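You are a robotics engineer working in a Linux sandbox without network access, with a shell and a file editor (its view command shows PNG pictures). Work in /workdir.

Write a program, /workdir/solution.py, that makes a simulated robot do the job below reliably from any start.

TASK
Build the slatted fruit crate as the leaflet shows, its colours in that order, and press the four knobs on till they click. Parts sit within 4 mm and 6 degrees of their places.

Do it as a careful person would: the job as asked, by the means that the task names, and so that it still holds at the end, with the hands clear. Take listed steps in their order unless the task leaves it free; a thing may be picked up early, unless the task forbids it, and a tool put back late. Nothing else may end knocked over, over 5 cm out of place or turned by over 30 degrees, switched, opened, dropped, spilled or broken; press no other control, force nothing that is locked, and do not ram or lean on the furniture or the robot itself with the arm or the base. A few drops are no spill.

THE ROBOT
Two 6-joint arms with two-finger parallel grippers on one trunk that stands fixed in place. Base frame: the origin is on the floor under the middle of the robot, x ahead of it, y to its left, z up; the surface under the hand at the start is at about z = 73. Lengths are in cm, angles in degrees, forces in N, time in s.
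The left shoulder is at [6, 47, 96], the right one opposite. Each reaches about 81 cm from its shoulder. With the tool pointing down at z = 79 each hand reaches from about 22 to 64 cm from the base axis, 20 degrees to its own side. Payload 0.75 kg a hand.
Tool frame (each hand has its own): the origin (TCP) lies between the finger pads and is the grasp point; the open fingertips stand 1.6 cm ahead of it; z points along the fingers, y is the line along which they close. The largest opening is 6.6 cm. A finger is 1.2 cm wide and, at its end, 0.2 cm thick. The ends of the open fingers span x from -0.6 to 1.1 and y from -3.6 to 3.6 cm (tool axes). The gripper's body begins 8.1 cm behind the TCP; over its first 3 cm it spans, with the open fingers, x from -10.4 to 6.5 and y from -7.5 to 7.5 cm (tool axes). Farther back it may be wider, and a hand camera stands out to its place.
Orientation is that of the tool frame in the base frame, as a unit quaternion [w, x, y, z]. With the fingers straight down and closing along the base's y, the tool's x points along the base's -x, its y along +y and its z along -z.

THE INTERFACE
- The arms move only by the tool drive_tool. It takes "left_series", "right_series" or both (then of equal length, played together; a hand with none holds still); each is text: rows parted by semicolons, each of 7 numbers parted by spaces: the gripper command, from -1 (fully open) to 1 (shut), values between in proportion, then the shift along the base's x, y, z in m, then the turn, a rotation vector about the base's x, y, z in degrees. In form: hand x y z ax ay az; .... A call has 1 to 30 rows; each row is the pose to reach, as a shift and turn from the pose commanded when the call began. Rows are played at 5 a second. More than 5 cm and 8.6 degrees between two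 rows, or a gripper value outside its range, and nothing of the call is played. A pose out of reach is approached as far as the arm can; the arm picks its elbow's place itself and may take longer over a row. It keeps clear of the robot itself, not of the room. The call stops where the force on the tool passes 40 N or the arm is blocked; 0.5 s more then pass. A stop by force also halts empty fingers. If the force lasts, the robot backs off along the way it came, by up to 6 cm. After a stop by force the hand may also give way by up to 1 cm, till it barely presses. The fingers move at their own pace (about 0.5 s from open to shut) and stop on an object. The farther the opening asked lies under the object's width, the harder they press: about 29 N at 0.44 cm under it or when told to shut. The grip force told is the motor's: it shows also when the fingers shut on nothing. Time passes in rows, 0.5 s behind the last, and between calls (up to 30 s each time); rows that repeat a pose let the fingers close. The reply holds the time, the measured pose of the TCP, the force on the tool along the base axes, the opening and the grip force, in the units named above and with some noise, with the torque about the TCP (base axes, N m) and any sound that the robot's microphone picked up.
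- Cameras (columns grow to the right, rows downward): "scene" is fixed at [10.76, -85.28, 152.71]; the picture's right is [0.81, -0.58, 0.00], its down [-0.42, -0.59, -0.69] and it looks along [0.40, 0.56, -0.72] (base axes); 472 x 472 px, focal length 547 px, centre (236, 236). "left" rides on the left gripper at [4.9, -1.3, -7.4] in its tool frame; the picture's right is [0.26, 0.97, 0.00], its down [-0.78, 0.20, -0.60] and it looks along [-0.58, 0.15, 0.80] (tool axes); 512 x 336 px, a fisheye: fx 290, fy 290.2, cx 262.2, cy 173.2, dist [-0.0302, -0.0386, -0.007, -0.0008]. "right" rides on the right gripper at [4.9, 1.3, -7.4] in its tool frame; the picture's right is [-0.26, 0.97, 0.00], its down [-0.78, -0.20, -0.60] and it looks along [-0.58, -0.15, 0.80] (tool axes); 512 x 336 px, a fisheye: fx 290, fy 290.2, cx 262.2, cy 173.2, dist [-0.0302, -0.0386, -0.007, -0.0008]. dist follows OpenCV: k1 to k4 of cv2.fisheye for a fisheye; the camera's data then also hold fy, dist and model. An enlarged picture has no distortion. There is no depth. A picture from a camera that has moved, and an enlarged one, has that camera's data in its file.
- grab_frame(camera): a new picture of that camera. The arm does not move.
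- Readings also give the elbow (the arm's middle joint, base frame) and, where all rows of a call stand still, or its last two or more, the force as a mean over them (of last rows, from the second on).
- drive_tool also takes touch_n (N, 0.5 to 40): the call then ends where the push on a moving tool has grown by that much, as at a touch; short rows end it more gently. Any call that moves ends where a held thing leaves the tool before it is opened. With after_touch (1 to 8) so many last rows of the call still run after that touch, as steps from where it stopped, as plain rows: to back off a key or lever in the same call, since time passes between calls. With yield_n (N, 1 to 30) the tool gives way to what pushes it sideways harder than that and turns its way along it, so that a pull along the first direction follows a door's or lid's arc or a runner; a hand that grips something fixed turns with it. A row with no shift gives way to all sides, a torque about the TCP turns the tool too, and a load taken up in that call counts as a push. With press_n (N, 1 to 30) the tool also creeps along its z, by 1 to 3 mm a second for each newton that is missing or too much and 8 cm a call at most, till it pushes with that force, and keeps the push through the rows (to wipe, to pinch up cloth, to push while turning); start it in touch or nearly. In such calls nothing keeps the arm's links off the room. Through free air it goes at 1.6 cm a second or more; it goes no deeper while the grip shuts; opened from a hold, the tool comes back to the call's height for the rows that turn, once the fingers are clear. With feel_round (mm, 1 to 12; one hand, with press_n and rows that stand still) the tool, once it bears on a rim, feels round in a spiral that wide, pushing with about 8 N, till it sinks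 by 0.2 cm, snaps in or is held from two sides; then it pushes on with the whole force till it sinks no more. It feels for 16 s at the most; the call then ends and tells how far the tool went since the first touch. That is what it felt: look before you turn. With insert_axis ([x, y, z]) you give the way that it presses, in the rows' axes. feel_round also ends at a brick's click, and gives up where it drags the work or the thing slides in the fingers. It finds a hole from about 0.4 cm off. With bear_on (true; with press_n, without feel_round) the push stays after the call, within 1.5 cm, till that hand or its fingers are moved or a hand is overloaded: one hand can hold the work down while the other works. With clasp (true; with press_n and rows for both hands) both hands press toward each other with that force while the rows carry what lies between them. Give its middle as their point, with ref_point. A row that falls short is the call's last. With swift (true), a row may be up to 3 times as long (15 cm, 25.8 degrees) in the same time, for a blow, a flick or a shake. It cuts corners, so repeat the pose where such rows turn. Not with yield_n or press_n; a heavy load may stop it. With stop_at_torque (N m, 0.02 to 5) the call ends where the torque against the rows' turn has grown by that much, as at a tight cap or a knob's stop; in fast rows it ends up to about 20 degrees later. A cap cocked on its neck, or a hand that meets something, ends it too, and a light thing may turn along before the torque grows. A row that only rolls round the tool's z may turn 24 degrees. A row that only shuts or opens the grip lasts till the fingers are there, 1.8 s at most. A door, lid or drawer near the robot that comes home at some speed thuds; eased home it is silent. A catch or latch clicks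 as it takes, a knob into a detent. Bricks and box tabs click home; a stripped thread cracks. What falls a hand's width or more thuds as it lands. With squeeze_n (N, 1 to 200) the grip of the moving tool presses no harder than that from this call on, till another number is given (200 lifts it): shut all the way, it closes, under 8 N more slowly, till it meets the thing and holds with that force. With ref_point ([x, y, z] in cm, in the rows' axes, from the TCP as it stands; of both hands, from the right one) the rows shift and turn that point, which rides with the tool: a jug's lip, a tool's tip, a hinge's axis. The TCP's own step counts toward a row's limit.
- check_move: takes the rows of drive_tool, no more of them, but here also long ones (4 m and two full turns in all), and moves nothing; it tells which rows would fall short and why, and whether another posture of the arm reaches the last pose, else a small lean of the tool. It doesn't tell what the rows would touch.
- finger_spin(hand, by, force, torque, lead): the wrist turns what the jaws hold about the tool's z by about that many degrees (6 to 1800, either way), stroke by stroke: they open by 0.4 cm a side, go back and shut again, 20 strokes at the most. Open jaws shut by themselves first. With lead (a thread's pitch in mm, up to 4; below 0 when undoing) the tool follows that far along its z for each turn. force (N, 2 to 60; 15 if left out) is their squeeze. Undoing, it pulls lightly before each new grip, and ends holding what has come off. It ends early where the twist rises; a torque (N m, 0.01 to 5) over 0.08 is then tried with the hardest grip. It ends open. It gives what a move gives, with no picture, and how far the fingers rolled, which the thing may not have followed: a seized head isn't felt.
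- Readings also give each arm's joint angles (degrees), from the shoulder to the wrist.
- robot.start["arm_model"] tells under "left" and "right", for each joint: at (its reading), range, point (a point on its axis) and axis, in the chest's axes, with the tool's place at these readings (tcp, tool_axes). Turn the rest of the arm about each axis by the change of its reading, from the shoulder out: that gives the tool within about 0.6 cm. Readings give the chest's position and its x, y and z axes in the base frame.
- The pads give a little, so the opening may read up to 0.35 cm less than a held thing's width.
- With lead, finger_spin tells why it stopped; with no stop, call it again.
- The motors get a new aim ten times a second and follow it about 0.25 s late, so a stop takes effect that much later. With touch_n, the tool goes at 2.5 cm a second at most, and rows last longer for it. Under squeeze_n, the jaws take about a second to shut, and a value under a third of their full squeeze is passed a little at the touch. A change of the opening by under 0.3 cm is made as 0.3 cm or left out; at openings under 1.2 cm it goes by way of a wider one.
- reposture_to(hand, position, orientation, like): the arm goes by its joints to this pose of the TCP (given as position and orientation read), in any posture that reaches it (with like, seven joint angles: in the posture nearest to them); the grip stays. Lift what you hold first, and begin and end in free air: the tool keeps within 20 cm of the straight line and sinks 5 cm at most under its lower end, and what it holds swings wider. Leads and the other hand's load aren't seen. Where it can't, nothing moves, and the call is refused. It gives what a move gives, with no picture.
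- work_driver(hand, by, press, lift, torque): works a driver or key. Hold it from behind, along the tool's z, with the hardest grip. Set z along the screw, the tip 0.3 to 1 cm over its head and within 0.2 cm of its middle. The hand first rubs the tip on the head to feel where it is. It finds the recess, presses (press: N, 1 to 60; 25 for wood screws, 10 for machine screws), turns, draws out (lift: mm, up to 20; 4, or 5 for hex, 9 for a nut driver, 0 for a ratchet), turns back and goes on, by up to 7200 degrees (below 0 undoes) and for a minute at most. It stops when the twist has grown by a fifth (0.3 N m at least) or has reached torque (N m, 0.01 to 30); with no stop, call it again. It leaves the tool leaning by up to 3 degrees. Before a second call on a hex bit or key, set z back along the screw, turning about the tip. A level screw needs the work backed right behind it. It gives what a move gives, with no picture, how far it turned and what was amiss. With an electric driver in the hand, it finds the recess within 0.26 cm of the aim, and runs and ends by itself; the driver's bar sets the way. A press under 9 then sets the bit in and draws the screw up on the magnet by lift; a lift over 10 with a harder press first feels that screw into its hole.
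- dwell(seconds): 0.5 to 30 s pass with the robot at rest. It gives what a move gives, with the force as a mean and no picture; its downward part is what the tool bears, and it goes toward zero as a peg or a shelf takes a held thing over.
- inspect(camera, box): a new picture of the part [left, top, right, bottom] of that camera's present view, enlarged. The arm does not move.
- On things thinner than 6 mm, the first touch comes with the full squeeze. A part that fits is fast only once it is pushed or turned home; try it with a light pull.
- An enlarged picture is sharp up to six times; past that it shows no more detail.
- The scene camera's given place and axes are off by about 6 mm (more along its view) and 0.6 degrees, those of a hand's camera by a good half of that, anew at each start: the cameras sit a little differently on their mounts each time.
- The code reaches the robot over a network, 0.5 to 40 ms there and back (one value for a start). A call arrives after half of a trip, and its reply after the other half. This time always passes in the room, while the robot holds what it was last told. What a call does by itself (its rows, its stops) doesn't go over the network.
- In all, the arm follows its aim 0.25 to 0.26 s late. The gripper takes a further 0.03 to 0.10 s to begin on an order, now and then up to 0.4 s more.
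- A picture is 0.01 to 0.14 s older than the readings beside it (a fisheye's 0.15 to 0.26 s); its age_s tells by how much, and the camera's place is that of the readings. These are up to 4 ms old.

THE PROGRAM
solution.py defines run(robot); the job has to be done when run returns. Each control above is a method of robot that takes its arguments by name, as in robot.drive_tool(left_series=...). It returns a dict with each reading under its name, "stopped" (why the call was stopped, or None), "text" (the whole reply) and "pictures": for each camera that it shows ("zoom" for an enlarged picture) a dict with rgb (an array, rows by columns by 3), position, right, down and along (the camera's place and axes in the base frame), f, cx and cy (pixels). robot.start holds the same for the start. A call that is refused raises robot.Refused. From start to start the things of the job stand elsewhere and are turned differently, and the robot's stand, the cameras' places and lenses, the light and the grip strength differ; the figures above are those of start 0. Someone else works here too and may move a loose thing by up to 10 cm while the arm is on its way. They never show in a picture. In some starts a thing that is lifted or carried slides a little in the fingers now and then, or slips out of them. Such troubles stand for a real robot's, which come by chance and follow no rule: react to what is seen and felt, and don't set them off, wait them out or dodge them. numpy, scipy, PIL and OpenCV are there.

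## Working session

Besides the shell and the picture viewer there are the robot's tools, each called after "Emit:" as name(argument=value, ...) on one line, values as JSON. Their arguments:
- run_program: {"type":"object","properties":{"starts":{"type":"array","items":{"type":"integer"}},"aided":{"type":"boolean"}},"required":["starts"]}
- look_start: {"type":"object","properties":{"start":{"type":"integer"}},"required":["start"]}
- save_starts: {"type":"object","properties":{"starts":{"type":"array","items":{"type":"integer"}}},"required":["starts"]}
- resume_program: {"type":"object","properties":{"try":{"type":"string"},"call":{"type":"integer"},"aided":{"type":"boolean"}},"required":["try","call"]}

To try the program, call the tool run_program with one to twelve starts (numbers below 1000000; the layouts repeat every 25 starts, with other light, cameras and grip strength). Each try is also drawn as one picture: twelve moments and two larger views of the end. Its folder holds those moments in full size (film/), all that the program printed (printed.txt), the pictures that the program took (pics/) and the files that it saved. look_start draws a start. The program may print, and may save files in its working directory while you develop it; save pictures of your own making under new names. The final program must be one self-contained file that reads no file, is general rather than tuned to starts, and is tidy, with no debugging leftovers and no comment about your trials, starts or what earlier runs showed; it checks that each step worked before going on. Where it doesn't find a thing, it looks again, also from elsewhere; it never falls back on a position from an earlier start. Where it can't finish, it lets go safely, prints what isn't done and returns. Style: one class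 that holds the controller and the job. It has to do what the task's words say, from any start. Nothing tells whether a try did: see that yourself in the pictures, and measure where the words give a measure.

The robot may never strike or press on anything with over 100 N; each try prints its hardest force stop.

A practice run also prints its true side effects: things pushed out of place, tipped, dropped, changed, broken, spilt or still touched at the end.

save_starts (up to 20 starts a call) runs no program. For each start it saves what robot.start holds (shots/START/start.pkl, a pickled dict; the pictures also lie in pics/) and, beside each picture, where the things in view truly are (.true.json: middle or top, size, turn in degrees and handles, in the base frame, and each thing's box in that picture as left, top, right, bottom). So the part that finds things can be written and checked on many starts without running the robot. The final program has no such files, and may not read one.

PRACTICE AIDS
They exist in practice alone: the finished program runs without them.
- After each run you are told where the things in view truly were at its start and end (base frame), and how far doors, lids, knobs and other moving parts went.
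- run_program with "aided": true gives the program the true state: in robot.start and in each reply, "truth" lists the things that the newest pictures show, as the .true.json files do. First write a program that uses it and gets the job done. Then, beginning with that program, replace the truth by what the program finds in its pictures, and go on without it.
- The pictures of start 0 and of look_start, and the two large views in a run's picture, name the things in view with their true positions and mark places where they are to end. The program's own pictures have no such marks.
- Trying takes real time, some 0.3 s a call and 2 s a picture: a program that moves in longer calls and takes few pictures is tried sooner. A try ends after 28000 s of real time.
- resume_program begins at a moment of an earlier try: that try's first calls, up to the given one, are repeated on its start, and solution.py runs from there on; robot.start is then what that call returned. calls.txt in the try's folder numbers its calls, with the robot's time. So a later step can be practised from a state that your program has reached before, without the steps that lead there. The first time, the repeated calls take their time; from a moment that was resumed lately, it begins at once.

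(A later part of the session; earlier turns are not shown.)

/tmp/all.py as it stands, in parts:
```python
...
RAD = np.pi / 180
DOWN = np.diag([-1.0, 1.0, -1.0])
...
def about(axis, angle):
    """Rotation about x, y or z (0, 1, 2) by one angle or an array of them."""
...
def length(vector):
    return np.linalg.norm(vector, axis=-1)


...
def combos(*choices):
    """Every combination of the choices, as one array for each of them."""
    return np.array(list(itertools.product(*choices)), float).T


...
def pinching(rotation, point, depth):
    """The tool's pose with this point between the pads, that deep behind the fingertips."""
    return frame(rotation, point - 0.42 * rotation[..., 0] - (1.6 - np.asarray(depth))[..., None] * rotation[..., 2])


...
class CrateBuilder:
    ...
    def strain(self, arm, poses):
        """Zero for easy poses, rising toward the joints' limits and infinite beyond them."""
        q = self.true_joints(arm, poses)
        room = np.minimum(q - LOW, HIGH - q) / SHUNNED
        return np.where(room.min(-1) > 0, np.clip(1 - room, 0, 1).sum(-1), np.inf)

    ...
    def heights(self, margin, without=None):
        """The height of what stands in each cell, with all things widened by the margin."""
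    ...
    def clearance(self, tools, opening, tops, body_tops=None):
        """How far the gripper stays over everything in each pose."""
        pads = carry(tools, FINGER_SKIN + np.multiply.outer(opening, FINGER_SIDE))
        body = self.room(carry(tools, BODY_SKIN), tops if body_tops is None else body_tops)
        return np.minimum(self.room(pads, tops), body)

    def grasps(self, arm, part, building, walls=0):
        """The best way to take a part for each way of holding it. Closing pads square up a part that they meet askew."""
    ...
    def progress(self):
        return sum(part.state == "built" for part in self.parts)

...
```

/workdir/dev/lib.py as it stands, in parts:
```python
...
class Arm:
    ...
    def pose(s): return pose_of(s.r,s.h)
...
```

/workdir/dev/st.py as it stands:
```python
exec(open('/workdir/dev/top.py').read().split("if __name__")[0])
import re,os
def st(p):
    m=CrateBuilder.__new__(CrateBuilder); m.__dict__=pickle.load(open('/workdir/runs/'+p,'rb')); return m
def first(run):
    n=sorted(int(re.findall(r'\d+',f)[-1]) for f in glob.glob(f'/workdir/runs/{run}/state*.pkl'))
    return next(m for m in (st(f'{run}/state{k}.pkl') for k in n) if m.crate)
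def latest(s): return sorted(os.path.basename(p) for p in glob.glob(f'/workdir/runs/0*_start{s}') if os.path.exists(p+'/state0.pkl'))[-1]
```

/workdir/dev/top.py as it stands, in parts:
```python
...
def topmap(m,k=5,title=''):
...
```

```bash
cd /workdir; grep -v "^  " runs/018_start20/log.txt | cut -c1-170 | grep -E "knob|study|SETBACK|put|survey" | tail -42;  grep -v "^  " runs/018_start19/log.txt | cut -c1-170 | grep -E "knob|study|SETBACK|put|survey|thread" | tail -52
```

```text
[139 t179] put [ 48.06 -67.87  74.82] [ 0.01 -0.   -1.  ]
[162 t206] put [41.37  6.87 76.07] [-0.1  -0.37 -0.92]
[285 t318] put [ 59.51 -32.85  75.81] [ 0.01  0.   -1.  ]
[308 t344] put [48.44  6.44 76.21] [-0.1  -0.38 -0.92]
[371 t404] put [49.52 10.15 75.98] [-0.11 -0.36 -0.93]
[549 t567] put [48.58  6.86 76.09] [-0.1  -0.39 -0.92]
[647 t658] put [ 49.63 -63.54  74.81] [-0.04  0.   -1.  ]
[740 t738] put [48.72 12.92 75.99] [-0.3  -0.5  -0.81]
[852 t845] pick right knob red [31.08 -8.22 74.5 ] roll 0 z [ 0.  0. -1.] off 0.0 cost 0.0
[911] SETBACK the red knob part does not go onto the posts thread<complete<work<build<main<run<<module><_run_code<_run_module_as_
[913 t894] put [31.03 -7.86 75.96] [-0. -0. -1.]
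[979 t979] study [30.59 -8.48 74.34] [0.14 0.99 0.08] 0.84
[979 t979] survey 18 mat [ 52.33 -17.  ] crate [ 43.21 -23.62] minq 0.74 built 14
[979 t979] pick right knob red [ 36.52 -54.77  75.05] roll 0 z [ 0.  0. -1.] off 0.1 cost 0.0
[1015 t1011] settle knob red 
[1015 t1011] press knob 0 22
[1035 t1025] pick right knob red [38.32 11.83 75.06] roll 0 z [ 0.25  0.43 -0.87] off -0.1 cost 1.4
[1072 t1056] settle knob red 
[1072 t1056] press knob 0 22
[1090 t1070] pick left knob red [30.59 -8.48 74.34] roll 86 z [-0.07 -0.5  -0.87] off 0.0 cost -1.4
[1106 t1089] put [40.03 -2.93 75.94] [ 0.   -0.83 -0.56]
[1117 t1101] pick right knob red [39.74 -3.99 75.22] roll 1 z [ 0.  0. -1.] off 0.0 cost 0.0
[1177] SETBACK the red knob part does not go onto the posts thread<complete<work<build<main<run<<module><_run_code<_run_module_as_
[1179 t1156] put [39.57 -3.52 77.07] [-0.   -0.02 -1.  ]
[1249 t1251] study [39.38 -4.21 75.12] [-0.   -1.    0.08] 0.95
[1249 t1251] survey 18 mat [ 52.33 -17.  ] crate [ 43.1  -23.57] minq 0.74 built 16
[1249 t1251] pick right knob red [ 68.28 -16.65  75.01] roll 0 z [ 0.47  0.47 -0.74] off -0.8 cost -0.5
[1264 t1267] put [ 59.17 -36.22  75.53] [ 0.17  0.65 -0.74]
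[1274 t1277] pick right knob red [ 59.37 -35.09  74.84] roll 0 z [ 0.  0. -1.] off 0.2 cost 0.0
[1311 t1310] settle knob red 
[1311 t1310] press knob 0 22
[1331 t1324] pick right knob red [39.38 -4.21 75.12] roll 86 z [ 0.  0. -1.] off 0.0 cost 17.7
[1346 t1338] put [ 44.97 -46.03  75.98] [-0.  0. -1.]
[1356 t1350] pick right knob red [ 44.85 -45.24  75.04] roll 86 z [ 0.  0. -1.] off 0.0 cost 14.1
[1371 t1367] put [ 44.13 -45.1   76.09] [-0.  0. -1.]
[1381 t1375] pick right knob red [ 44.19 -45.48  75.07] roll 88 z [ 0.  0. -1.] off 0.0 cost 14.1
[1396 t1387] put [ 44.34 -45.91  76.12] [-0.  0. -1.]
[1407 t1401] pick right knob red [ 44.66 -45.44  75.02] roll 87 z [ 0.13  0.48 -0.87] off 0.0 cost -1.6
[1422 t1413] put [ 50.29 -45.89  76.18] [ 0.42  0.72 -0.55]
[1432 t1425] pick right knob red [ 50.57 -45.56  75.01] roll 0 z [-0.17  0.04 -0.98] off -0.6 cost 0.1
[1470 t1459] settle knob red 
[1470 t1459] press knob 0 22
[883 t944] thread [ 9.8   0.   11.15]
[904 t962] pick right knob red [25.7  -7.43 75.02] roll 0 z [ 0.  0. -1.] off 0.4 cost 0.0
[919 t974] thread [ 9.8  6.8 13.2]
[941 t991] settle knob red 
[941 t991] press knob 0 22
[964 t1007] pick right knob red [26.19  0.3  75.05] roll 0 z [ 0.  0. -1.] off 0.0 cost 0.0
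[979 t1019] thread [-9.8  6.8 13.2]
[1002 t1038] settle knob red 
[1002 t1038] press knob 0 22
[1021 t1052] pick right knob red [ 22.73 -11.17  74.22] roll 0 z [-0.3   0.17 -0.94] off 0.7 cost 0.3
[1036 t1063] thread [ 9.8 -6.8 13.2]
[1092] SETBACK the red knob part does not go onto the posts thread<complete<work<build<main<run<<module><_run_code<_run_module_as_
[1094 t1112] put [ 23.51 -11.53  75.12] [-0.3   0.18 -0.94]
[1161 t1198] study [ 22.69 -10.92  74.19] [0. 0. 1.] 0.95
[1170 t1212] study [23.76 10.94 74.25] [0.99 0.16 0.06] 0.81
[1170 t1212] survey 18 mat [ 43.33 -11.33] crate [ 47.26 -23.27] minq 0.71 built 16
[1170 t1212] pick right knob red [ 22.69 -10.92  74.19] roll 0 z [-0.33 -0.09 -0.94] off 0.7 cost 0.3
[1186 t1228] thread [ 9.8 -6.8 13.2]
[1208 t1249] settle knob red 
[1208 t1249] press knob 0 22
[1228 t1264] pick left knob red [23.76 10.94 74.25] roll 86 z [-0.66 -0.11 -0.74] off -0.0 cost -0.2
[1244 t1284] put [31.83  3.28 76.09] [-0.4  -0.4  -0.83]
[1255 t1298] pick right knob red [31.18  2.58 75.03] roll 1 z [ 0.  0. -1.] off -0.4 cost 0.1
[1271 t1314] thread [-9.8 -6.8 13.2]
[1317] SETBACK the red knob part does not go onto the posts thread<complete<work<build<main<run<<module><_run_code<_run_module_as_
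[1319 t1351] put [31.19  2.95 76.47] [-0.01 -0.01 -1.  ]
[1393 t1440] study [31.04  3.26 75.37] [0. 0. 1.] 0.69
[1393 t1440] survey 18 mat [ 43.33 -11.33] crate [ 47.32 -23.29] minq 0.69 built 17
[1393 t1440] pick right knob red [31.04  3.26 75.37] roll 0 z [ 0.  0. -1.] off 0.1 cost 0.2
[1409 t1457] thread [-9.8 -6.8 13.2]
[1444] SETBACK the red knob part is not where it should be confirm<check_hold<engage<thread<complete<work<build<main<run<<module>
[1446 t1490] put [31.2   2.8  76.42] [-0.   -0.01 -1.  ]
[1555 t1624] study [30.42  2.27 75.31] [0. 0. 1.] 0.75
[1555 t1624] survey 18 mat [ 43.33 -11.33] crate [ 47.33 -23.31] minq 0.71 built 17
[1555 t1624] pick right knob red [30.42  2.27 75.31] roll 0 z [ 0.17  0.04 -0.98] off 0.2 cost 0.1
[1570 t1638] thread [-9.8 -6.8 13.2]
[1625] SETBACK the red knob part does not go onto the posts thread<complete<work<build<main<run<<module><_run_code<_run_module_as_
[1627 t1683] put [30.77  2.36 76.56] [ 0.17  0.04 -0.98]
[1735 t1813] study [30.84  1.98 75.21] [0.68 0.7  0.21] 0.69
[1735 t1813] survey 18 mat [ 43.33 -11.33] crate [ 47.3  -23.33] minq 0.69 built 17
[1735 t1813] pick left knob red [30.84  1.98 75.21] roll 78 z [-0.35 -0.36 -0.87] off 0.0 cost -1.6
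[1751 t1832] put [31.13  2.76 76.18] [-0.53 -0.53 -0.67]
[1762 t1844] pick right knob red [30.75  2.28 74.99] roll 1 z [ 0.15 -0.09 -0.98] off 0.2 cost 0.1
[1767] SETBACK the red knob part is not where it should be confirm<pick<complete<work<build<main<run<<module><_run_code<_run_modu
[1869 t1975] study [30.85  2.52 75.11] [-0.78 -0.63  0.07] 0.92
[1869 t1975] survey 18 mat [ 43.33 -11.33] crate [ 47.31 -23.34] minq 0.71 built 17
[1869 t1975] pick left knob red [30.85  2.52 75.11] roll 86 z [ 0.2   0.16 -0.97] off 0.0 cost -1.4
[1885 t1994] put [31.29  2.84 76.25] [-0.55 -0.55 -0.63]
[1896 t2004] pick right knob red [31.21  2.99 75.08] roll 0 z [-0.05  0.17 -0.98] off -0.2 cost 0.1
[1912 t2021] thread [-9.8 -6.8 13.2]
[1933 t2038] settle knob red 
[1933 t2038] press knob 0 22
```

```bash
cd /workdir; cat dev/fv.py; ls runs/018_start20 | head -30; ls runs/018_start20/*.txt
```

```text
# fv.py run fit[:view] ... : overlays of logged fits (green model outline, red found edges); r = refit with the present code
exec(open('/workdir/dev/off.py').read())
def loadfits(run): return pickle.load(open(glob.glob(f'/workdir/runs/{run}*/fits.pkl')[0],'rb'))
def world(f):
    m=CrateBuilder.__new__(CrateBuilder); m.balance=f['balance']; T=f['things']
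    m.crate=next((t for t in T if t.kind=='crate'),None); m.parts=[t for t in T if t.kind!='crate']
    return m,(T[f['me']] if f['me'] is not None else Record(kind=f['kind'],colour=f['colour'],state='loose'))
def overlay(m,p,pose,v,z):
    im=cv2.resize(v.rgb,None,fx=z,fy=z,interpolation=cv2.INTER_CUBIC); P=lambda a: np.int32((pixels(v,a)+.5)*z-.5)
    mem=[(p,np.eye(4))]+[(o,o.seat) for o in m.parts if p is m.crate and o.state=='built']
    for o,seat in mem:
        e=m.edge_shifts(o,pose@seat,v,0.2,m.solids(o,pose[:3,3]),.03)
        if e is None: continue
        for a,b,s,ol in zip(P(e.place),P(e.place+e.across*e.shift[:,None]),e.strength,e.outline):
            cv2.circle(im,tuple(a),2,(0,255,0) if ol else (0,255,255),1)
            if s>.3: cv2.circle(im,tuple(b),1,(255,0,0),-1)
    return im
if __name__=='__main__':
    ims=[]; F=None
    for a in sys.argv[1:]:
        if '_' in a: F=loadfits(a); continue
        i,_,k=a.rstrip('r').partition(':'); f=F[int(i)]; m,p=world(f); pose=f['out'][0]
        for v in f['views']:
            if v.arm: v.masks=np.array([planes_of(finger(side,v.opening,.8)) for side in (-1,1)])@inverse(v.tool)
        if a.endswith('r'): r=m.fit(p,f['views'],f['pose'],f["doubt"],f["reaches"]); pose=r[0]; print(a,r[1:],step_of(inverse(f['pose'])@pose)/[1,1,1,RAD,RAD,RAD])
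        v=f['views'][int(k or 0)]; im=overlay(m,p,pose,v,1.5 if v.dist is not None else 504/v.rgb.shape[0]); cv2.putText(im,a,(5,20),0,.7,(255,255,0),2)
        ims.append(np.pad(im,((0,504-im.shape[0]),(0,768-im.shape[1]),(0,0))))
    ims+=[0*ims[0]]*(len(ims)%2)
    cv2.imwrite('/tmp/m.png',np.vstack([np.hstack(ims[i:i+2]) for i in range(0,len(ims),2)])[...,::-1])
calls.txt
film
film.png
fits.pkl
last.pkl
log.txt
pics
printed.txt
solution.py
state0.pkl
state104.pkl
state1177.pkl
state1249.pkl
state1494.pkl
state194.pkl
state294.pkl
state419.pkl
state495.pkl
state599.pkl
state691.pkl
state784.pkl
state852.pkl
state911.pkl
state979.pkl
views1237.pkl
views88.pkl
views971.pkl
runs/018_start20/calls.txt
runs/018_start20/log.txt
runs/018_start20/printed.txt
```

```bash
cd /workdir; grep -n -E "study|fit#.*knob loose" runs/018_start19/log.txt | cut -c1-130 | tail -90 | grep -B9 study | cut -d: -f2- | awk '{printf "%s\n", substr($0,1,60)}' | paste - - | head -50
```

```text
   fit#284 knob loose q 0.49 n 89 d [-0.11  0.06  0.11 -3.15	   fit#285 knob loose q 0.39 n 64 d [  0.1    0.85   0.43 -1
   fit#286 knob loose q 0.81 n 72 d [ -0.1    0.1   -0.01 -1	   fit#287 knob loose q 0.61 n 86 d [ 0.2  -0.21 -0.08 -1.36
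   fit#288 knob loose q 0.52 n 92 d [  0.23   0.01   0.1   -	   fit#289 knob loose q 0.81 n 102 d [  0.11   0.13   0.21 -
   fit#290 knob loose q 0.80 n 104 d [ -0.09   0.12   0.24 -	   fit#291 knob loose q 0.81 n 38 d [-0.   -0.02 -0.02  0.  
   fit#292 knob loose q 0.48 n 38 d [-0.   -0.   -0.01 -0.  	[1170 t1212] study [23.76 10.94 74.25] [0.99 0.16 0.06] 0.81
--	   fit#306 knob loose q 0.80 n 32 d [ 0.11  0.04  0.19 -0.59
   fit#320 knob loose q 0.42 n 26 d [ 0.05  0.01  0.    0.  	   fit#321 knob loose q 0.53 n 32 d [-0.03  0.06  0.   -0.  
   fit#322 knob loose q 0.61 n 32 d [-0.01 -0.05  0.02 -0.  	   fit#323 knob loose q 0.59 n 30 d [-0.01  0.   -0.   -0.  
   fit#324 knob loose q 0.42 n 27 d [ 0. -0.  0. -0. -0.  0.	   fit#325 knob loose q 0.53 n 32 d [-0.01  0.    0.   -0.  
   fit#326 knob loose q 0.62 n 32 d [-0.01 -0.02  0.02 -0.  	   fit#327 knob loose q 0.59 n 30 d [-0.01 -0.   -0.   -0.  
[1393 t1440] study [31.04  3.26 75.37] [0. 0. 1.] 0.69	--
   fit#332 knob loose q 0.05 n 31 d [-0.38 -0.51  0.06 -0.03	   fit#341 knob loose q 0.67 n 24 d [ 0.01  0.04 -0.   -0.  
   fit#342 knob loose q 0.44 n 29 d [-0.03  0.06  0.   -0.  	   fit#343 knob loose q 0.54 n 32 d [-0.02  0.01 -0.    0.  
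   fit#344 knob loose q 0.63 n 32 d [ 0.02 -0.12  0.02  0.  	   fit#345 knob loose q 0.68 n 25 d [ 0.01  0.   -0.   -0.  
   fit#346 knob loose q 0.51 n 28 d [-0.02  0.01 -0.   -0.  	   fit#347 knob loose q 0.54 n 32 d [ 0.01  0.   -0.    0.  
   fit#348 knob loose q 0.64 n 32 d [ 0.02 -0.01  0.02  0.  	[1555 t1624] study [30.42  2.27 75.31] [0. 0. 1.] 0.75
--	   fit#353 knob loose q 0.04 n 23 d [ 0.21  0.15  0.03  0.01
   fit#367 knob loose q 0.60 n 31 d [ 0.08 -0.    0.03  0.  	   fit#368 knob loose q 0.46 n 43 d [-0.01  0.01 -0.04 -0.  
   fit#369 knob loose q 0.62 n 36 d [ 0.03 -0.    0.03 -0.  	   fit#370 knob loose q 0.72 n 38 d [-0.03  0.01 -0.    0.  
   fit#371 knob loose q 0.57 n 43 d [ 0.   -0.    0.01  0.  	   fit#372 knob loose q 0.47 n 44 d [-0.   -0.01  0.01  0.  
   fit#373 knob loose q 0.60 n 36 d [ 0.02 -0.    0.01 -0.  	   fit#374 knob loose q 0.74 n 38 d [-0.01  0.01  0.01 -0.  
[1735 t1813] study [30.84  1.98 75.21] [0.68 0.7  0.21] 0.69	--
   fit#390 knob loose q 0.08 n 20 d [ 0.57  0.16  0.09  0.01	   fit#391 knob loose q 0.89 n 38 d [-0.   -0.02 -0.07 -0.  
   fit#392 knob loose q 0.87 n 38 d [-0.02 -0.01 -0.01 -0.  	   fit#393 knob loose q 0.84 n 37 d [ 0.01 -0.02  0.03 -0.01
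   fit#394 knob loose q 0.81 n 54 d [ 0.08 -0.02  0.02  0.  	   fit#395 knob loose q 0.91 n 38 d [ 0.01 -0.01 -0.01 -0.  
   fit#396 knob loose q 0.88 n 38 d [-0.   -0.01 -0.01 -0.  	   fit#397 knob loose q 0.86 n 38 d [-0.02 -0.01  0.   -0.  
   fit#398 knob loose q 0.82 n 54 d [-0.   -0.01  0.01  0.  	[1869 t1975] study [30.85  2.52 75.11] [-0.78 -0.63  0.07] 0
```

```bash
cd /workdir; timeout 200 python dev/fv.py 018_start19 324 325 326 327 371 372 395 397
```

```text
(no output)
```

View /tmp/m.png

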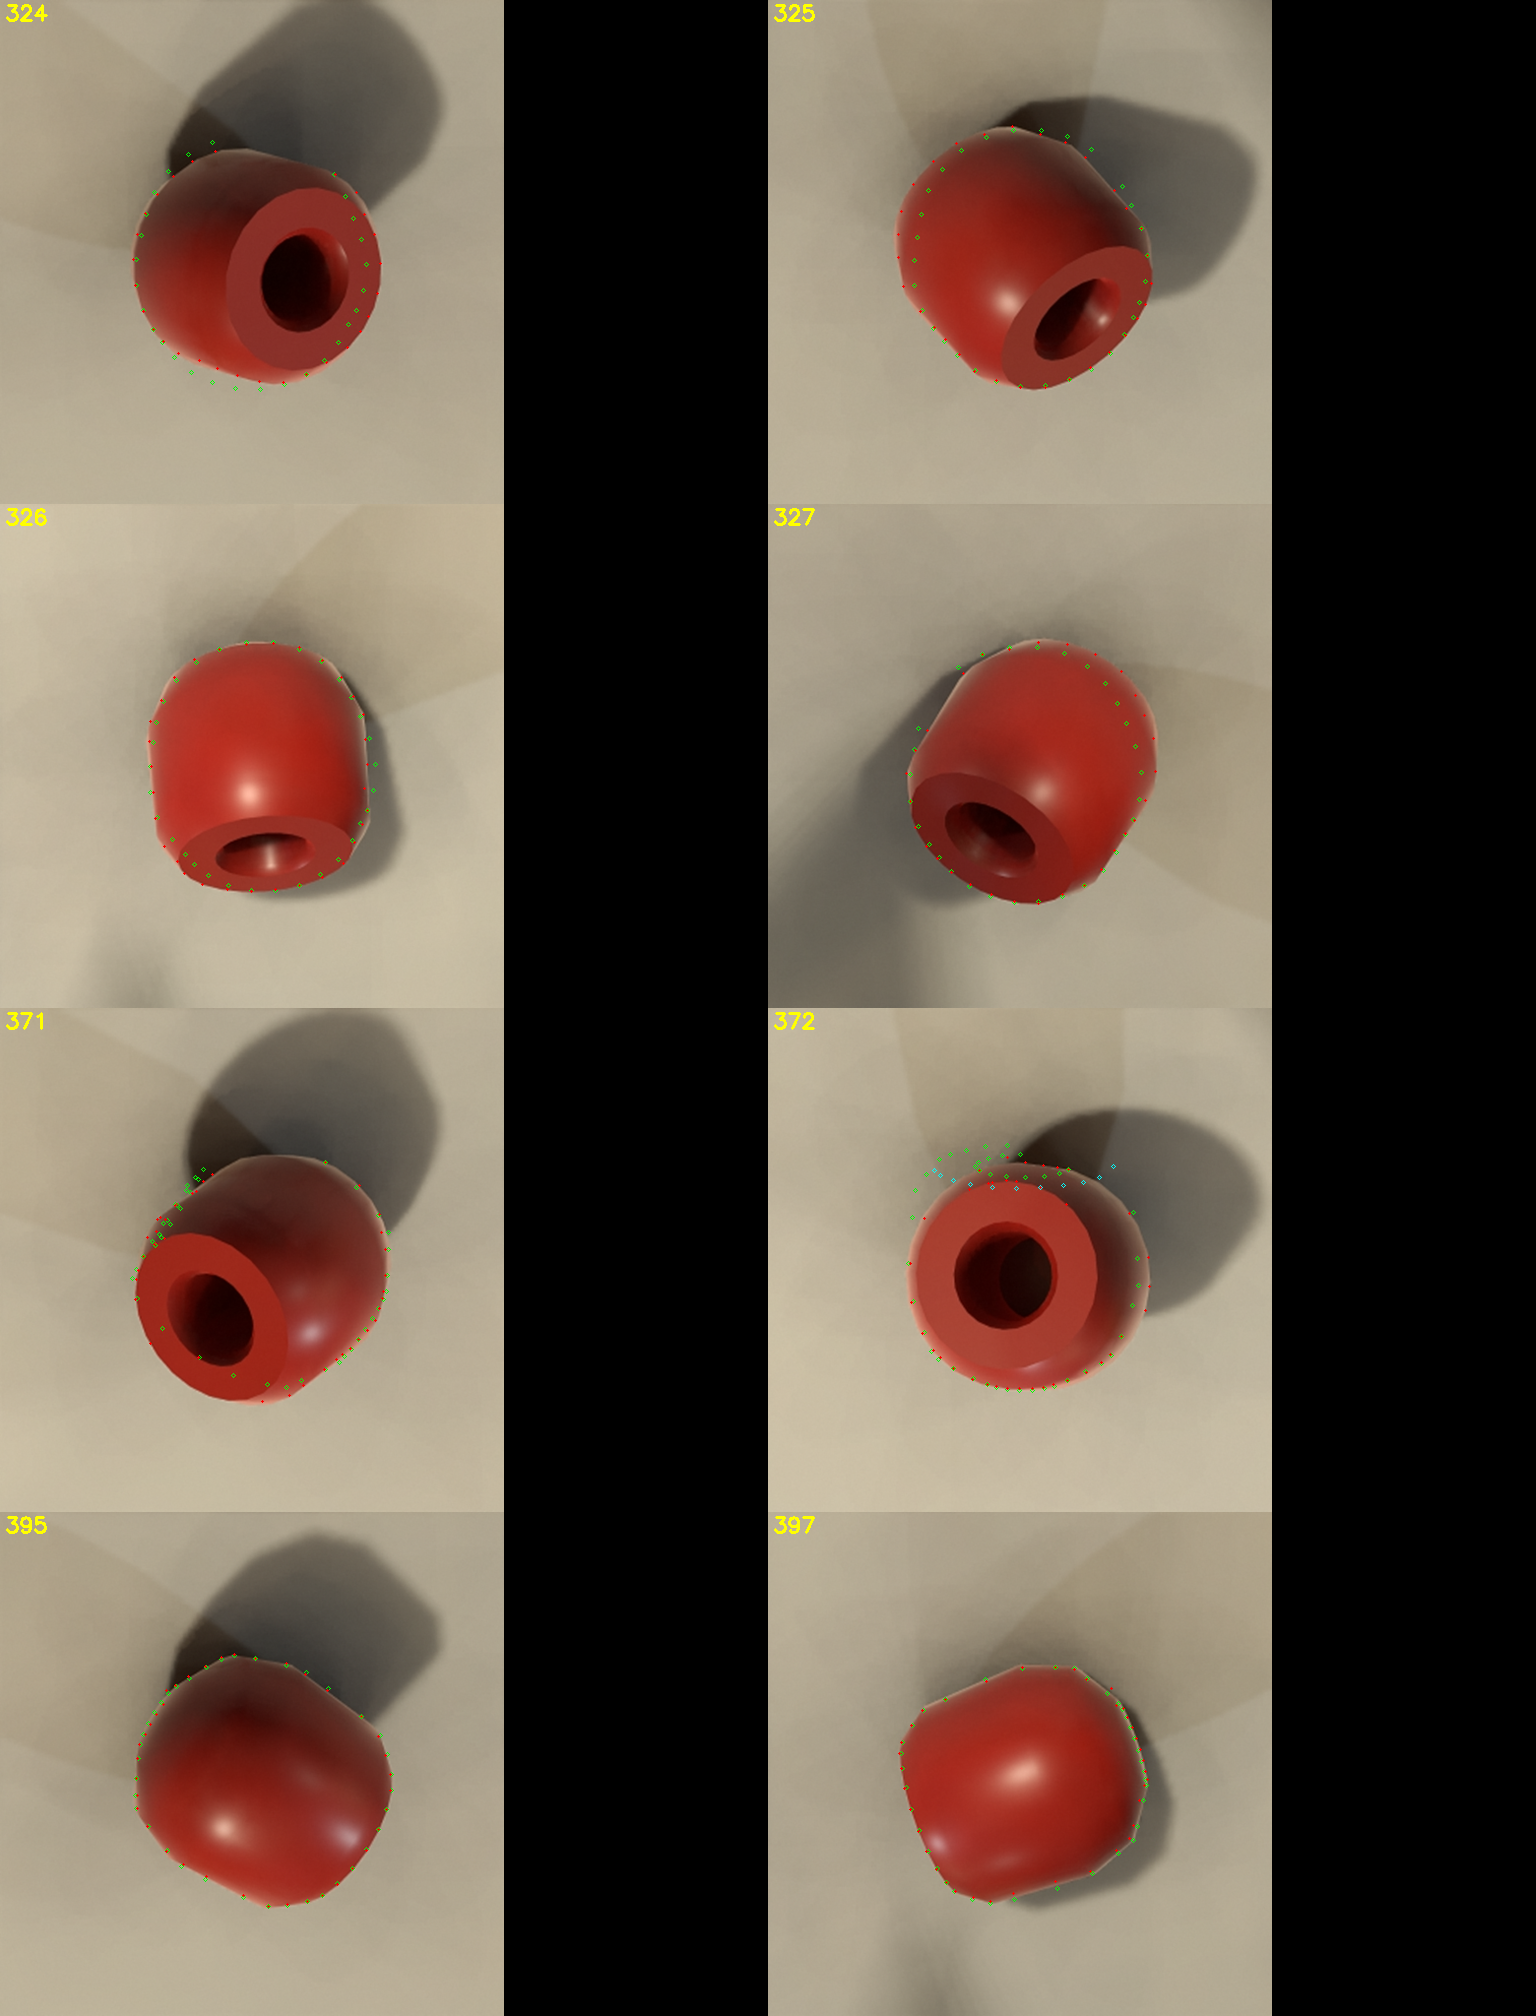

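```bash
cd /workdir; grep -n -E "study|fit#.*knob loose" runs/018_start20/log.txt | grep -B4 study | cut -d: -f2- | cut -c1-70 | paste - - - - -; grep -A3 "^\[852 t" runs/018_start20/log.txt | grep fit; grep -A24 "^\[1106 t" runs/018_start20/log.txt | grep fit; grep -E "knob" runs/018_start20/calls.txt | head -3; ls shots 2>/dev/null | tr '\n' ' '
```

```text
   fit#4 knob loose q 0.81 n 32 d [ 0.01 -0.01 -0.01 -0.   -0.   -0.  	   fit#5 knob loose q 0.78 n 32 d [ 0.01  0.01 -0.01  0.01  0.    0.  	   fit#6 knob loose q 0.75 n 32 d [-0.02  0.03 -0.02  0.    0.   -0.  	   fit#7 knob loose q 0.77 n 32 d [-0.01 -0.   -0.01 -0.    0.    0.  	[104 t138] study [31.08 -8.22 74.5 ] [0. 0. 1.] 0.91
--	   fit#196 knob loose q 0.60 n 86 d [  0.04   0.23   0.09  16.92 -12.3	   fit#197 knob loose q 0.62 n 92 d [-0.04  0.37  0.15 -2.95 13.63 -2.	   fit#198 knob loose q 0.67 n 36 d [-0. -0.  0. -0.  0.  0.]	   fit#199 knob loose q 0.77 n 38 d [ 0.01  0.02  0.01 -0.   -0.   -0.
[979 t979] study [30.59 -8.48 74.34] [0.14 0.99 0.08] 0.84	--	   fit#251 knob loose q 0.85 n 54 d [ 0.03 -0.01  0.01  0.    0.01  0.	   fit#252 knob loose q 0.93 n 36 d [-0. -0. -0. -0.  0.  0.]	   fit#253 knob loose q 0.92 n 36 d [-0.01 -0.02  0.    0.   -0.   -0.
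   fit#254 knob loose q 0.87 n 54 d [ 0.01 -0.01  0.01  0.    0.    0.	[1249 t1251] study [39.38 -4.21 75.12] [-0.   -1.    0.08] 0.95			
   fit#164 knob loose q 0.79 n 31 d [-0.04 -0.06  0.21 -0.1   0.    0.27]
   fit#226 knob loose q 0.66 n 28 d [-0.26 -0.49  0.2   0.5  -0.02 -0.85]
   fit#227 knob loose q 0.67 n 28 d [ 0.54 -0.49  0.2   0.45 -0.01 -0.84]
   fit#228 knob loose q 0.14 n 24 d [-0.49  0.58 -0.02  0.1   0.01 -0.04]
   fit#229 knob loose q 0.12 n 19 d [ 0.35  0.23 -0.01 -0.   -0.   -0.08]
   fit#230 knob loose q 0.03 n 28 d [-0.24 -0.31  0.01 -0.   -0.   -0.01]
   fit#231 knob loose q 0.62 n 31 d [-0.12  0.09  0.44 -1.4   0.   -0.06]
   fit#232 knob loose q 0.70 n 30 d [ 0.62  0.04  0.61 -1.07  0.    0.34]
   fit#233 knob loose q 0.68 n 30 d [-0.97  0.05  0.57 -1.06  0.01  0.24]
   fit#234 knob loose q 0.11 n 21 d [ 0.7  -0.28  0.01 -0.01 -0.    0.02]
   fit#235 knob loose q 0.04 n 32 d [-0.37  0.19  0.   -0.    0.    0.  ]
0 1 10 11 2 3 4 5 6 7 8 9 
```

```bash
cd /workdir; timeout 200 python dev/fv.py 018_start19 291 292 018_start20 4 6 198 199 227 232; python -c "
import cv2;i=cv2.imread('/tmp/m.png');import numpy as np
t=[i[r*504:(r+1)*504,c*768:c*768+504] for r in range(4) for c in range(2)]
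cv2.imwrite('/tmp/m.png',cv2.resize(np.vstack([np.hstack(t[:4]),np.hstack(t[4:])]),None,fx=.7,fy=.7,interpolation=cv2.INTER_AREA))"
```

```text
(no output)
```

View /tmp/m.png

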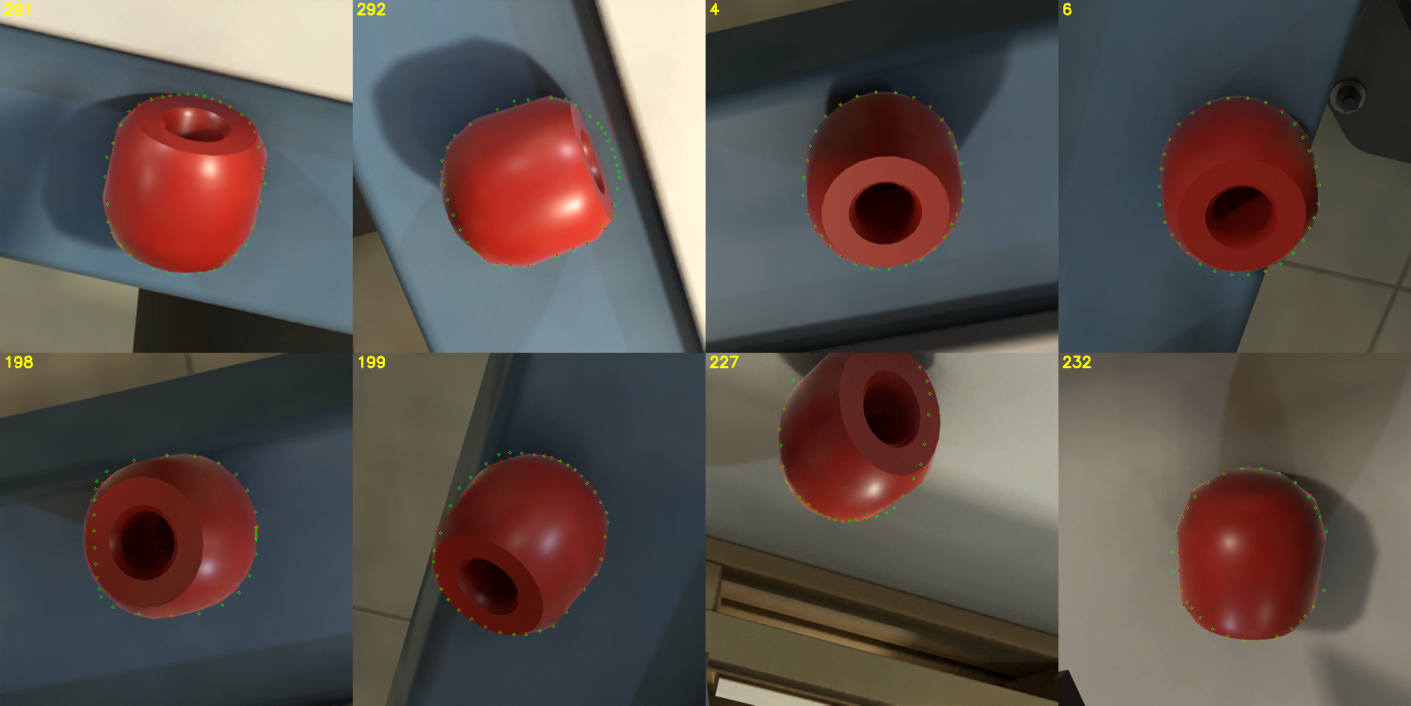

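```bash
cd /workdir; cat > /tmp/a.py <<'E'
exec(open('/workdir/dev/st.py').read())
ims=[]
for s in (12,15):
    m=first(f'018_start{s}'); ims.append(topmap(m,title=str(s)))
    e=st(f'018_start{s}/last.pkl'); ims.append(topmap(e,title=str(s)+' end'))
    k=max((p for p in m.parts if p.kind=='knob'),key=lambda p:p.pose[0,3]); print(k.pose[:3,3])
    for arm in (m.right,m.left):
        flip,pitch,lean=combos(range(0,360,15),range(-60,61,5),range(-30,31,10))
        tools=pinching(about(2,flip*RAD)@about(0,lean*RAD)@about(1,pitch*RAD)@DOWN,k.pose[:3,3],.65)
        s_=m.strain(arm,tools); ok=np.isfinite(s_)
        for w,name in ((m,'start'),(e,'end')):
            kk=min((p for p in w.parts if p.kind=='knob'),key=lambda p:length(p.pose[:3,3]-k.pose[:3,3]))
            room=w.clearance(tools[ok],3.8,w.heights(.6,kk),w.heights(.6))
            print(arm.hand,name,'reach ok',ok.sum(),'min|pitch|',abs(pitch[ok]).min(initial=99),'room>-.3',(room>-.3).sum(),[(int(a),int(b),int(c),round(float(r),1),round(float(t),1)) for a,b,c,r,t in sorted(zip(flip[ok],pitch[ok],lean[ok],room,s_[ok]),key=lambda x:-x[3])[:5]])
cv2.imwrite('/tmp/m.png',np.vstack([np.hstack(ims[i:i+2]) for i in range(0,len(ims),2)])[...,::-1])
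E
OMP_NUM_THREADS=1 timeout 300 python /tmp/a.py | head -30
```

```text
[ 65.39 -11.75  75.05]
right start reach ok 413 min|pitch| 0.0 room>-.3 6 [(0, -45, 0, 0.3, 0.9), (180, 40, 0, 0.3, 1.1), (345, -50, 10, -0.1, 1.2), (0, -45, 10, -0.1, 0.4), (345, -45, 10, -0.1, 1.3)]
right end reach ok 413 min|pitch| 0.0 room>-.3 4 [(0, -30, 10, -0.1, 1.6), (0, -35, 10, -0.1, 0.9), (15, -40, -10, -0.1, 1.0), (180, 30, -10, -0.1, 1.2), (15, -45, -20, -0.4, 1.1)]
left start reach ok 0 min|pitch| 99.0 room>-.3 0 []
left end reach ok 0 min|pitch| 99.0 room>-.3 0 []
[ 68.69 -12.2   75.09]
right start reach ok 71 min|pitch| 35.0 room>-.3 0 [(60, -35, -30, -7.6, 1.7), (45, -40, -30, -7.7, 1.6), (45, -40, -20, -7.7, 1.6), (225, 45, 10, -8.0, 1.7), (45, -45, -10, -8.1, 1.7)]
right end reach ok 71 min|pitch| 35.0 room>-.3 0 [(240, 40, 20, -0.4, 1.5), (75, -35, -30, -0.6, 1.5), (75, -45, -30, -0.6, 1.4), (75, -40, -30, -0.6, 1.5), (255, 35, 30, -0.7, 1.5)]
left start reach ok 0 min|pitch| 99.0 room>-.3 0 []
left end reach ok 0 min|pitch| 99.0 room>-.3 0 []
```

View /tmp/m.png

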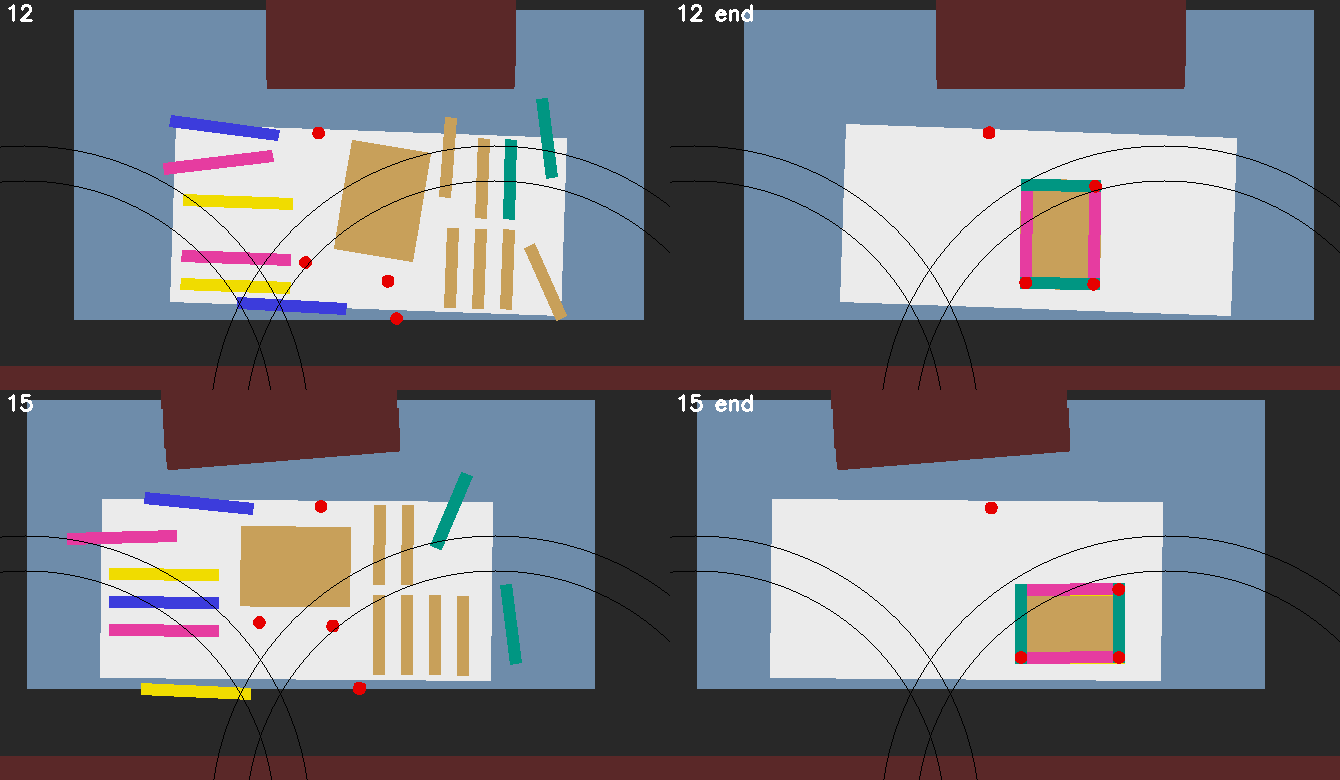

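```bash
cd /workdir; ls runs/018_start15/state* runs/018_start12/state* | xargs -n1 basename | tr '\n' ' '; grep -v "^  " runs/018_start15/log.txt | cut -c1-170 | grep -v -E "thread|settle|study|recover" | head -50; cat > /tmp/a.py <<'E'
exec(open('/workdir/dev/st.py').read())
for s in (12,15):
  for n in sorted(int(re.findall(r'\d+',f)[-1]) for f in glob.glob(f'/workdir/runs/018_start{s}/state*.pkl'))[1:6]:
    m=st(f'018_start{s}/state{n}.pkl')
    k=max((p for p in m.parts if p.kind=='knob'),key=lambda p:p.pose[0,3]); arm=m.right
    flip,pitch,lean=combos(range(0,360,5),range(-60,61,4),range(-20,21,10))
    tools=pinching(about(2,flip*RAD)@about(0,lean*RAD)@about(1,pitch*RAD)@DOWN,k.pose[:3,3],.65)
    s_=m.strain(arm,tools); ok=np.isfinite(s_)
    room=m.clearance(tools[ok],3.8,m.heights(.6,k),m.heights(.6))
    print(s,n,m.progress(),m.crate.pose[:2,3],'now',m.grasps(arm,k,False).cost.min(initial=99).round(1),'room>-.3',(room>-.3).sum(),[(int(a),int(b),int(c),round(float(r),1),round(float(t),1)) for a,b,c,r,t in sorted(zip(flip[ok],pitch[ok],lean[ok],room,s_[ok]),key=lambda x:-x[3])[:6]])
print(arm.links, np.degrees(arm.crook))
E
OMP_NUM_THREADS=1 timeout 300 python /tmp/a.py | head -30
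```

```text
state0.pkl state100.pkl state1047.pkl state111.pkl state1202.pkl state1254.pkl state1340.pkl state1426.pkl state1512.pkl state1598.pkl state163.pkl state1684.pkl state1770.pkl state1856.pkl state1942.pkl state210.pkl state313.pkl state363.pkl state430.pkl state645.pkl state722.pkl state794.pkl state886.pkl state981.pkl state0.pkl state1016.pkl state104.pkl state1093.pkl state1196.pkl state1271.pkl state1417.pkl state1483.pkl state1652.pkl state1704.pkl state1790.pkl state1876.pkl state1962.pkl state2048.pkl state2134.pkl state2220.pkl state2306.pkl state2392.pkl state313.pkl state415.pkl state419.pkl state470.pkl state603.pkl state654.pkl [104 t146] survey 18 mat [52.   -7.33] crate [56.62 -7.06] minq 0.74 built 0
[104 t146] pick right short wood [ 42.91 -35.01  74.62] roll 0 z [ 0.  0. -1.] off 0.4 cost 3.3
[117 t162] put [ 61.35 -44.06  75.72] [-0.   -0.01 -1.  ]
[126 t171] pick right short wood [ 60.97 -29.54  74.62] roll 0 z [ 0.21 -0.   -0.98] off 0.2 cost 3.8
[139 t182] put [ 51.96 -54.57  75.01] [ 0.21  0.06 -0.98]
[148 t192] pick right short wood [ 42.95 -29.4   74.59] roll -0 z [ 0.  0. -1.] off 0.4 cost 3.6
[161 t204] put [ 55.33 -58.95  74.9 ] [-0.01 -0.01 -1.  ]
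[170 t213] pick right short wood [ 61.02 -23.92  74.6 ] roll -0 z [ 0.21 -0.   -0.98] off 0.1 cost 5.0
[183 t226] put [ 62.48 -62.06  75.08] [ 0.2   0.06 -0.98]
[192 t236] pick right short wood [ 43.   -23.79  74.61] roll 0 z [ 0.  0. -1.] off 0.4 cost 6.3
[205 t249] put [37.02 -0.18 75.93] [ 0.   -0.01 -1.  ]
[214 t259] pick right knob red [ 32.26 -19.88  74.22] roll 89 z [ 0.49 -0.1  -0.87] off -0.0 cost 4.2
[229 t273] put [ 41.87 -59.8   75.03] [-0.31  0.54 -0.78]
[240 t284] pick right knob red [ 44.79 -14.57  75.01] roll 0 z [ 0.07 -0.25 -0.97] off 0.0 cost 3.0
[255 t298] put [ 59.59 -30.48  76.26] [ 0.07  0.25 -0.97]
[265 t310] pick right knob red [45.5   0.16 75.01] roll 0 z [ 0.48  0.13 -0.87] off -0.8 cost 4.2
[280 t325] put [ 62.26 -26.69  75.62] [ 0.13  0.48 -0.87]
[291 t341] pull [56.62 -7.06] [ 43.5 -26. ] 90 90 [5.71 6.8  2.65] [ 0.5   0.   -0.87]
[313 t366] pick right short wood [37.   -0.81 74.56] roll -1 z [ 0.  0. -1.] off -3.5 cost 1.1
[354 t401] pick right short wood [ 61.12 -44.1   74.59] roll -0 z [ 0.  0. -1.] off -3.5 cost 1.0
[393 t437] pick right short wood [ 42.87 -40.62  74.61] roll 0 z [ 0.21 -0.   -0.98] off 0.1 cost 6.8
[406 t449] put [47.55 -6.53 76.42] [ 0.21 -0.01 -0.98]
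[415 t458] pick left long blue [49.53 19.23 74.6 ] roll 0 z [ 0.  0. -1.] off 0.4 cost -0.2
[419] SETBACK the blue long part is not where it should be confirm<pick<move<complete<work<build<main<run<<module><_run_code<_run
[470 t528] survey 18 mat [52.   -7.33] crate [ 44.12 -25.94] minq 0.79 built 2
[470 t528] pick left long blue [49.01 10.35 74.61] roll 0 z [ 0.  0. -1.] off 0.4 cost -0.2
[484 t556] put [38.57  9.07 75.73] [-0.    0.01 -1.  ]
[493 t563] pick right long blue [38.55  8.49 74.57] roll 1 z [-0.    0.17 -0.98] off -6.7 cost 1.0
[532 t602] drag left [69.24 12.23 74.45] [69.58 22.21 76.84 70.8  29.11 76.84]
[592 t676] survey 18 mat [52.   -7.33] crate [ 44.36 -26.43] minq 0.80 built 3
[592 t676] pick left long blue [69.67 19.03 74.65] roll 0 z [ 0.39 -0.49 -0.78] off 8.7 cost 10.8
[603] SETBACK the fingers missed the blue long part pick<move<complete<work<build<main<run<<module><_run_code<_run_module_
[654 t764] survey 18 mat [52.   -7.33] crate [ 44.17 -26.62] minq 0.71 built 3
[654 t764] drag left [71.15 18.58 73.72] [70.7  28.38 75.92 71.91 35.27 75.92]
[714 t852] survey 18 mat [52.   -7.33] crate [ 44.17 -26.62] minq 0.80 built 3
[714 t852] drag left [72.04 24.95 73.71] [71.33 34.75 75.92 70.12 27.86 75.92]
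[774 t939] survey 18 mat [52.   -7.33] crate [ 44.14 -26.62] minq 0.63 built 3
[774 t939] drag left [70.74 18.91 73.75] [70.01 28.71 75.96 71.22 35.6  75.96]
[834 t1029] survey 18 mat [52.   -7.33] crate [ 44.15 -26.63] minq 0.75 built 3
[834 t1029] drag left [71.38 25.33 73.72] [70.51 35.37 75.92 71.73 28.48 75.92]
[894 t1118] survey 18 mat [52.   -7.33] crate [ 44.15 -26.64] minq 0.79 built 3
[894 t1118] drag left [72.05 18.86 73.71] [71.14 28.89 75.9  69.93 35.79 75.9 ]
[954 t1207] survey 18 mat [52.   -7.33] crate [ 44.15 -26.63] minq 0.80 built 3
[954 t1207] pick left long blue [71.57 25.85 73.71] roll -0 z [ 0.38 -0.45 -0.81] off 8.8 cost 9.6
[968 t1236] put [36.93 16.32 77.14] [-0.02 -0.58 -0.81]
[977 t1247] pick right long blue [37.04  7.08 74.54] roll 1 z [-0.    0.17 -0.98] off -6.7 cost 1.0
[1016 t1286] pick right short wood [46.82 -6.75 74.58] roll -0 z [ 0.  0. -1.] off -3.5 cost 0.4
[1054 t1320] pick right short wood [ 54.73 -59.13  73.72] roll -0 z [ 0.  0. -1.] off -3.5 cost 0.4
[1093 t1356] pick right long yellow [31.7  12.79 73.71] roll 0 z [ 0.01  0.17 -0.98] off -6.7 cost 1.0
[1133 t1392] pick left long yellow [54.45 19.06 74.61] roll 0 z [ 0.   -0.41 -0.91] off 4.6 cost -0.5
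12 100 0 [ 51.83 -24.49] now 1.6 room>-.3 28 [(355, -56, 0, 0.3, 0.9), (355, -52, 0, 0.3, 1.0), (0, -48, 0, 0.3, 0.7), (5, -48, 0, 0.3, 0.5), (355, -48, 0, 0.3, 1.2), (0, -44, 0, 0.3, 1.0)]
12 111 0 [ 51.83 -24.49] now 1.6 room>-.3 28 [(355, -56, 0, 0.3, 0.9), (355, -52, 0, 0.3, 1.0), (0, -48, 0, 0.3, 0.7), (5, -48, 0, 0.3, 0.5), (355, -48, 0, 0.3, 1.2), (0, -44, 0, 0.3, 1.0)]
12 163 0 [ 51.82 -24.51] now 1.6 room>-.3 27 [(355, -56, 0, 0.3, 0.9), (355, -52, 0, 0.3, 1.0), (5, -48, 0, 0.3, 0.5), (355, -48, 0, 0.3, 1.1), (0, -44, 0, 0.3, 1.0), (180, 40, 0, 0.3, 1.1)]
12 210 0 [ 45.09 -24.52] now 1.8 room>-.3 19 [(5, -36, 0, 0.3, 1.4), (55, -36, 0, 0.3, 1.4), (55, -44, 0, 0.3, 0.6), (0, -40, 0, 0.3, 1.3), (5, -40, 0, 0.3, 0.9), (55, -40, 0, 0.3, 0.9)]
12 313 2 [ 45.06 -25.  ] now 99.0 room>-.3 19 [(5, -36, 0, 0.3, 1.4), (55, -36, 0, 0.3, 1.4), (5, -44, 0, 0.3, 0.6), (5, -40, 0, 0.3, 0.9), (60, -40, 0, 0.3, 1.3), (185, 36, 0, 0.3, 1.1)]
15 104 0 [56.62 -7.06] now 99.0 room>-.3 0 [(45, -40, -20, -7.7, 1.6), (55, -40, -20, -7.8, 1.6), (225, 44, 10, -7.9, 1.8), (230, 44, 10, -7.9, 1.5), (40, -44, -10, -7.9, 1.7), (45, -44, -10, -8.0, 1.6)]
15 313 0 [ 43.91 -25.73] now 2.3 room>-.3 20 [(45, -56, 0, 0.3, 1.7), (45, -52, 0, 0.3, 1.6), (35, -48, 0, 0.3, 1.9), (40, -48, 0, 0.3, 1.7), (30, -44, 0, 0.3, 1.6), (35, -44, 0, 0.3, 1.6)]
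15 415 2 [ 44.11 -25.91] now 2.3 room>-.3 19 [(45, -56, 0, 0.3, 1.7), (45, -52, 0, 0.3, 1.6), (35, -48, 0, 0.3, 1.9), (40, -48, 0, 0.3, 1.7), (30, -44, 0, 0.3, 1.6), (35, -44, 0, 0.3, 1.6)]
15 419 2 [ 44.11 -25.91] now 2.3 room>-.3 19 [(45, -56, 0, 0.3, 1.7), (45, -52, 0, 0.3, 1.6), (35, -48, 0, 0.3, 1.9), (40, -48, 0, 0.3, 1.7), (30, -44, 0, 0.3, 1.6), (35, -44, 0, 0.3, 1.6)]
15 470 2 [ 44.12 -25.94] now 2.3 room>-.3 19 [(45, -56, 0, 0.3, 1.7), (45, -52, 0, 0.3, 1.6), (35, -48, 0, 0.3, 1.9), (40, -48, 0, 0.3, 1.7), (30, -44, 0, 0.3, 1.6), (35, -44, 0, 0.3, 1.6)]
(np.float64(30.58175436432645), np.float64(29.99294250319565), np.float64(19.97149218260869)) 11.23405828835378
```

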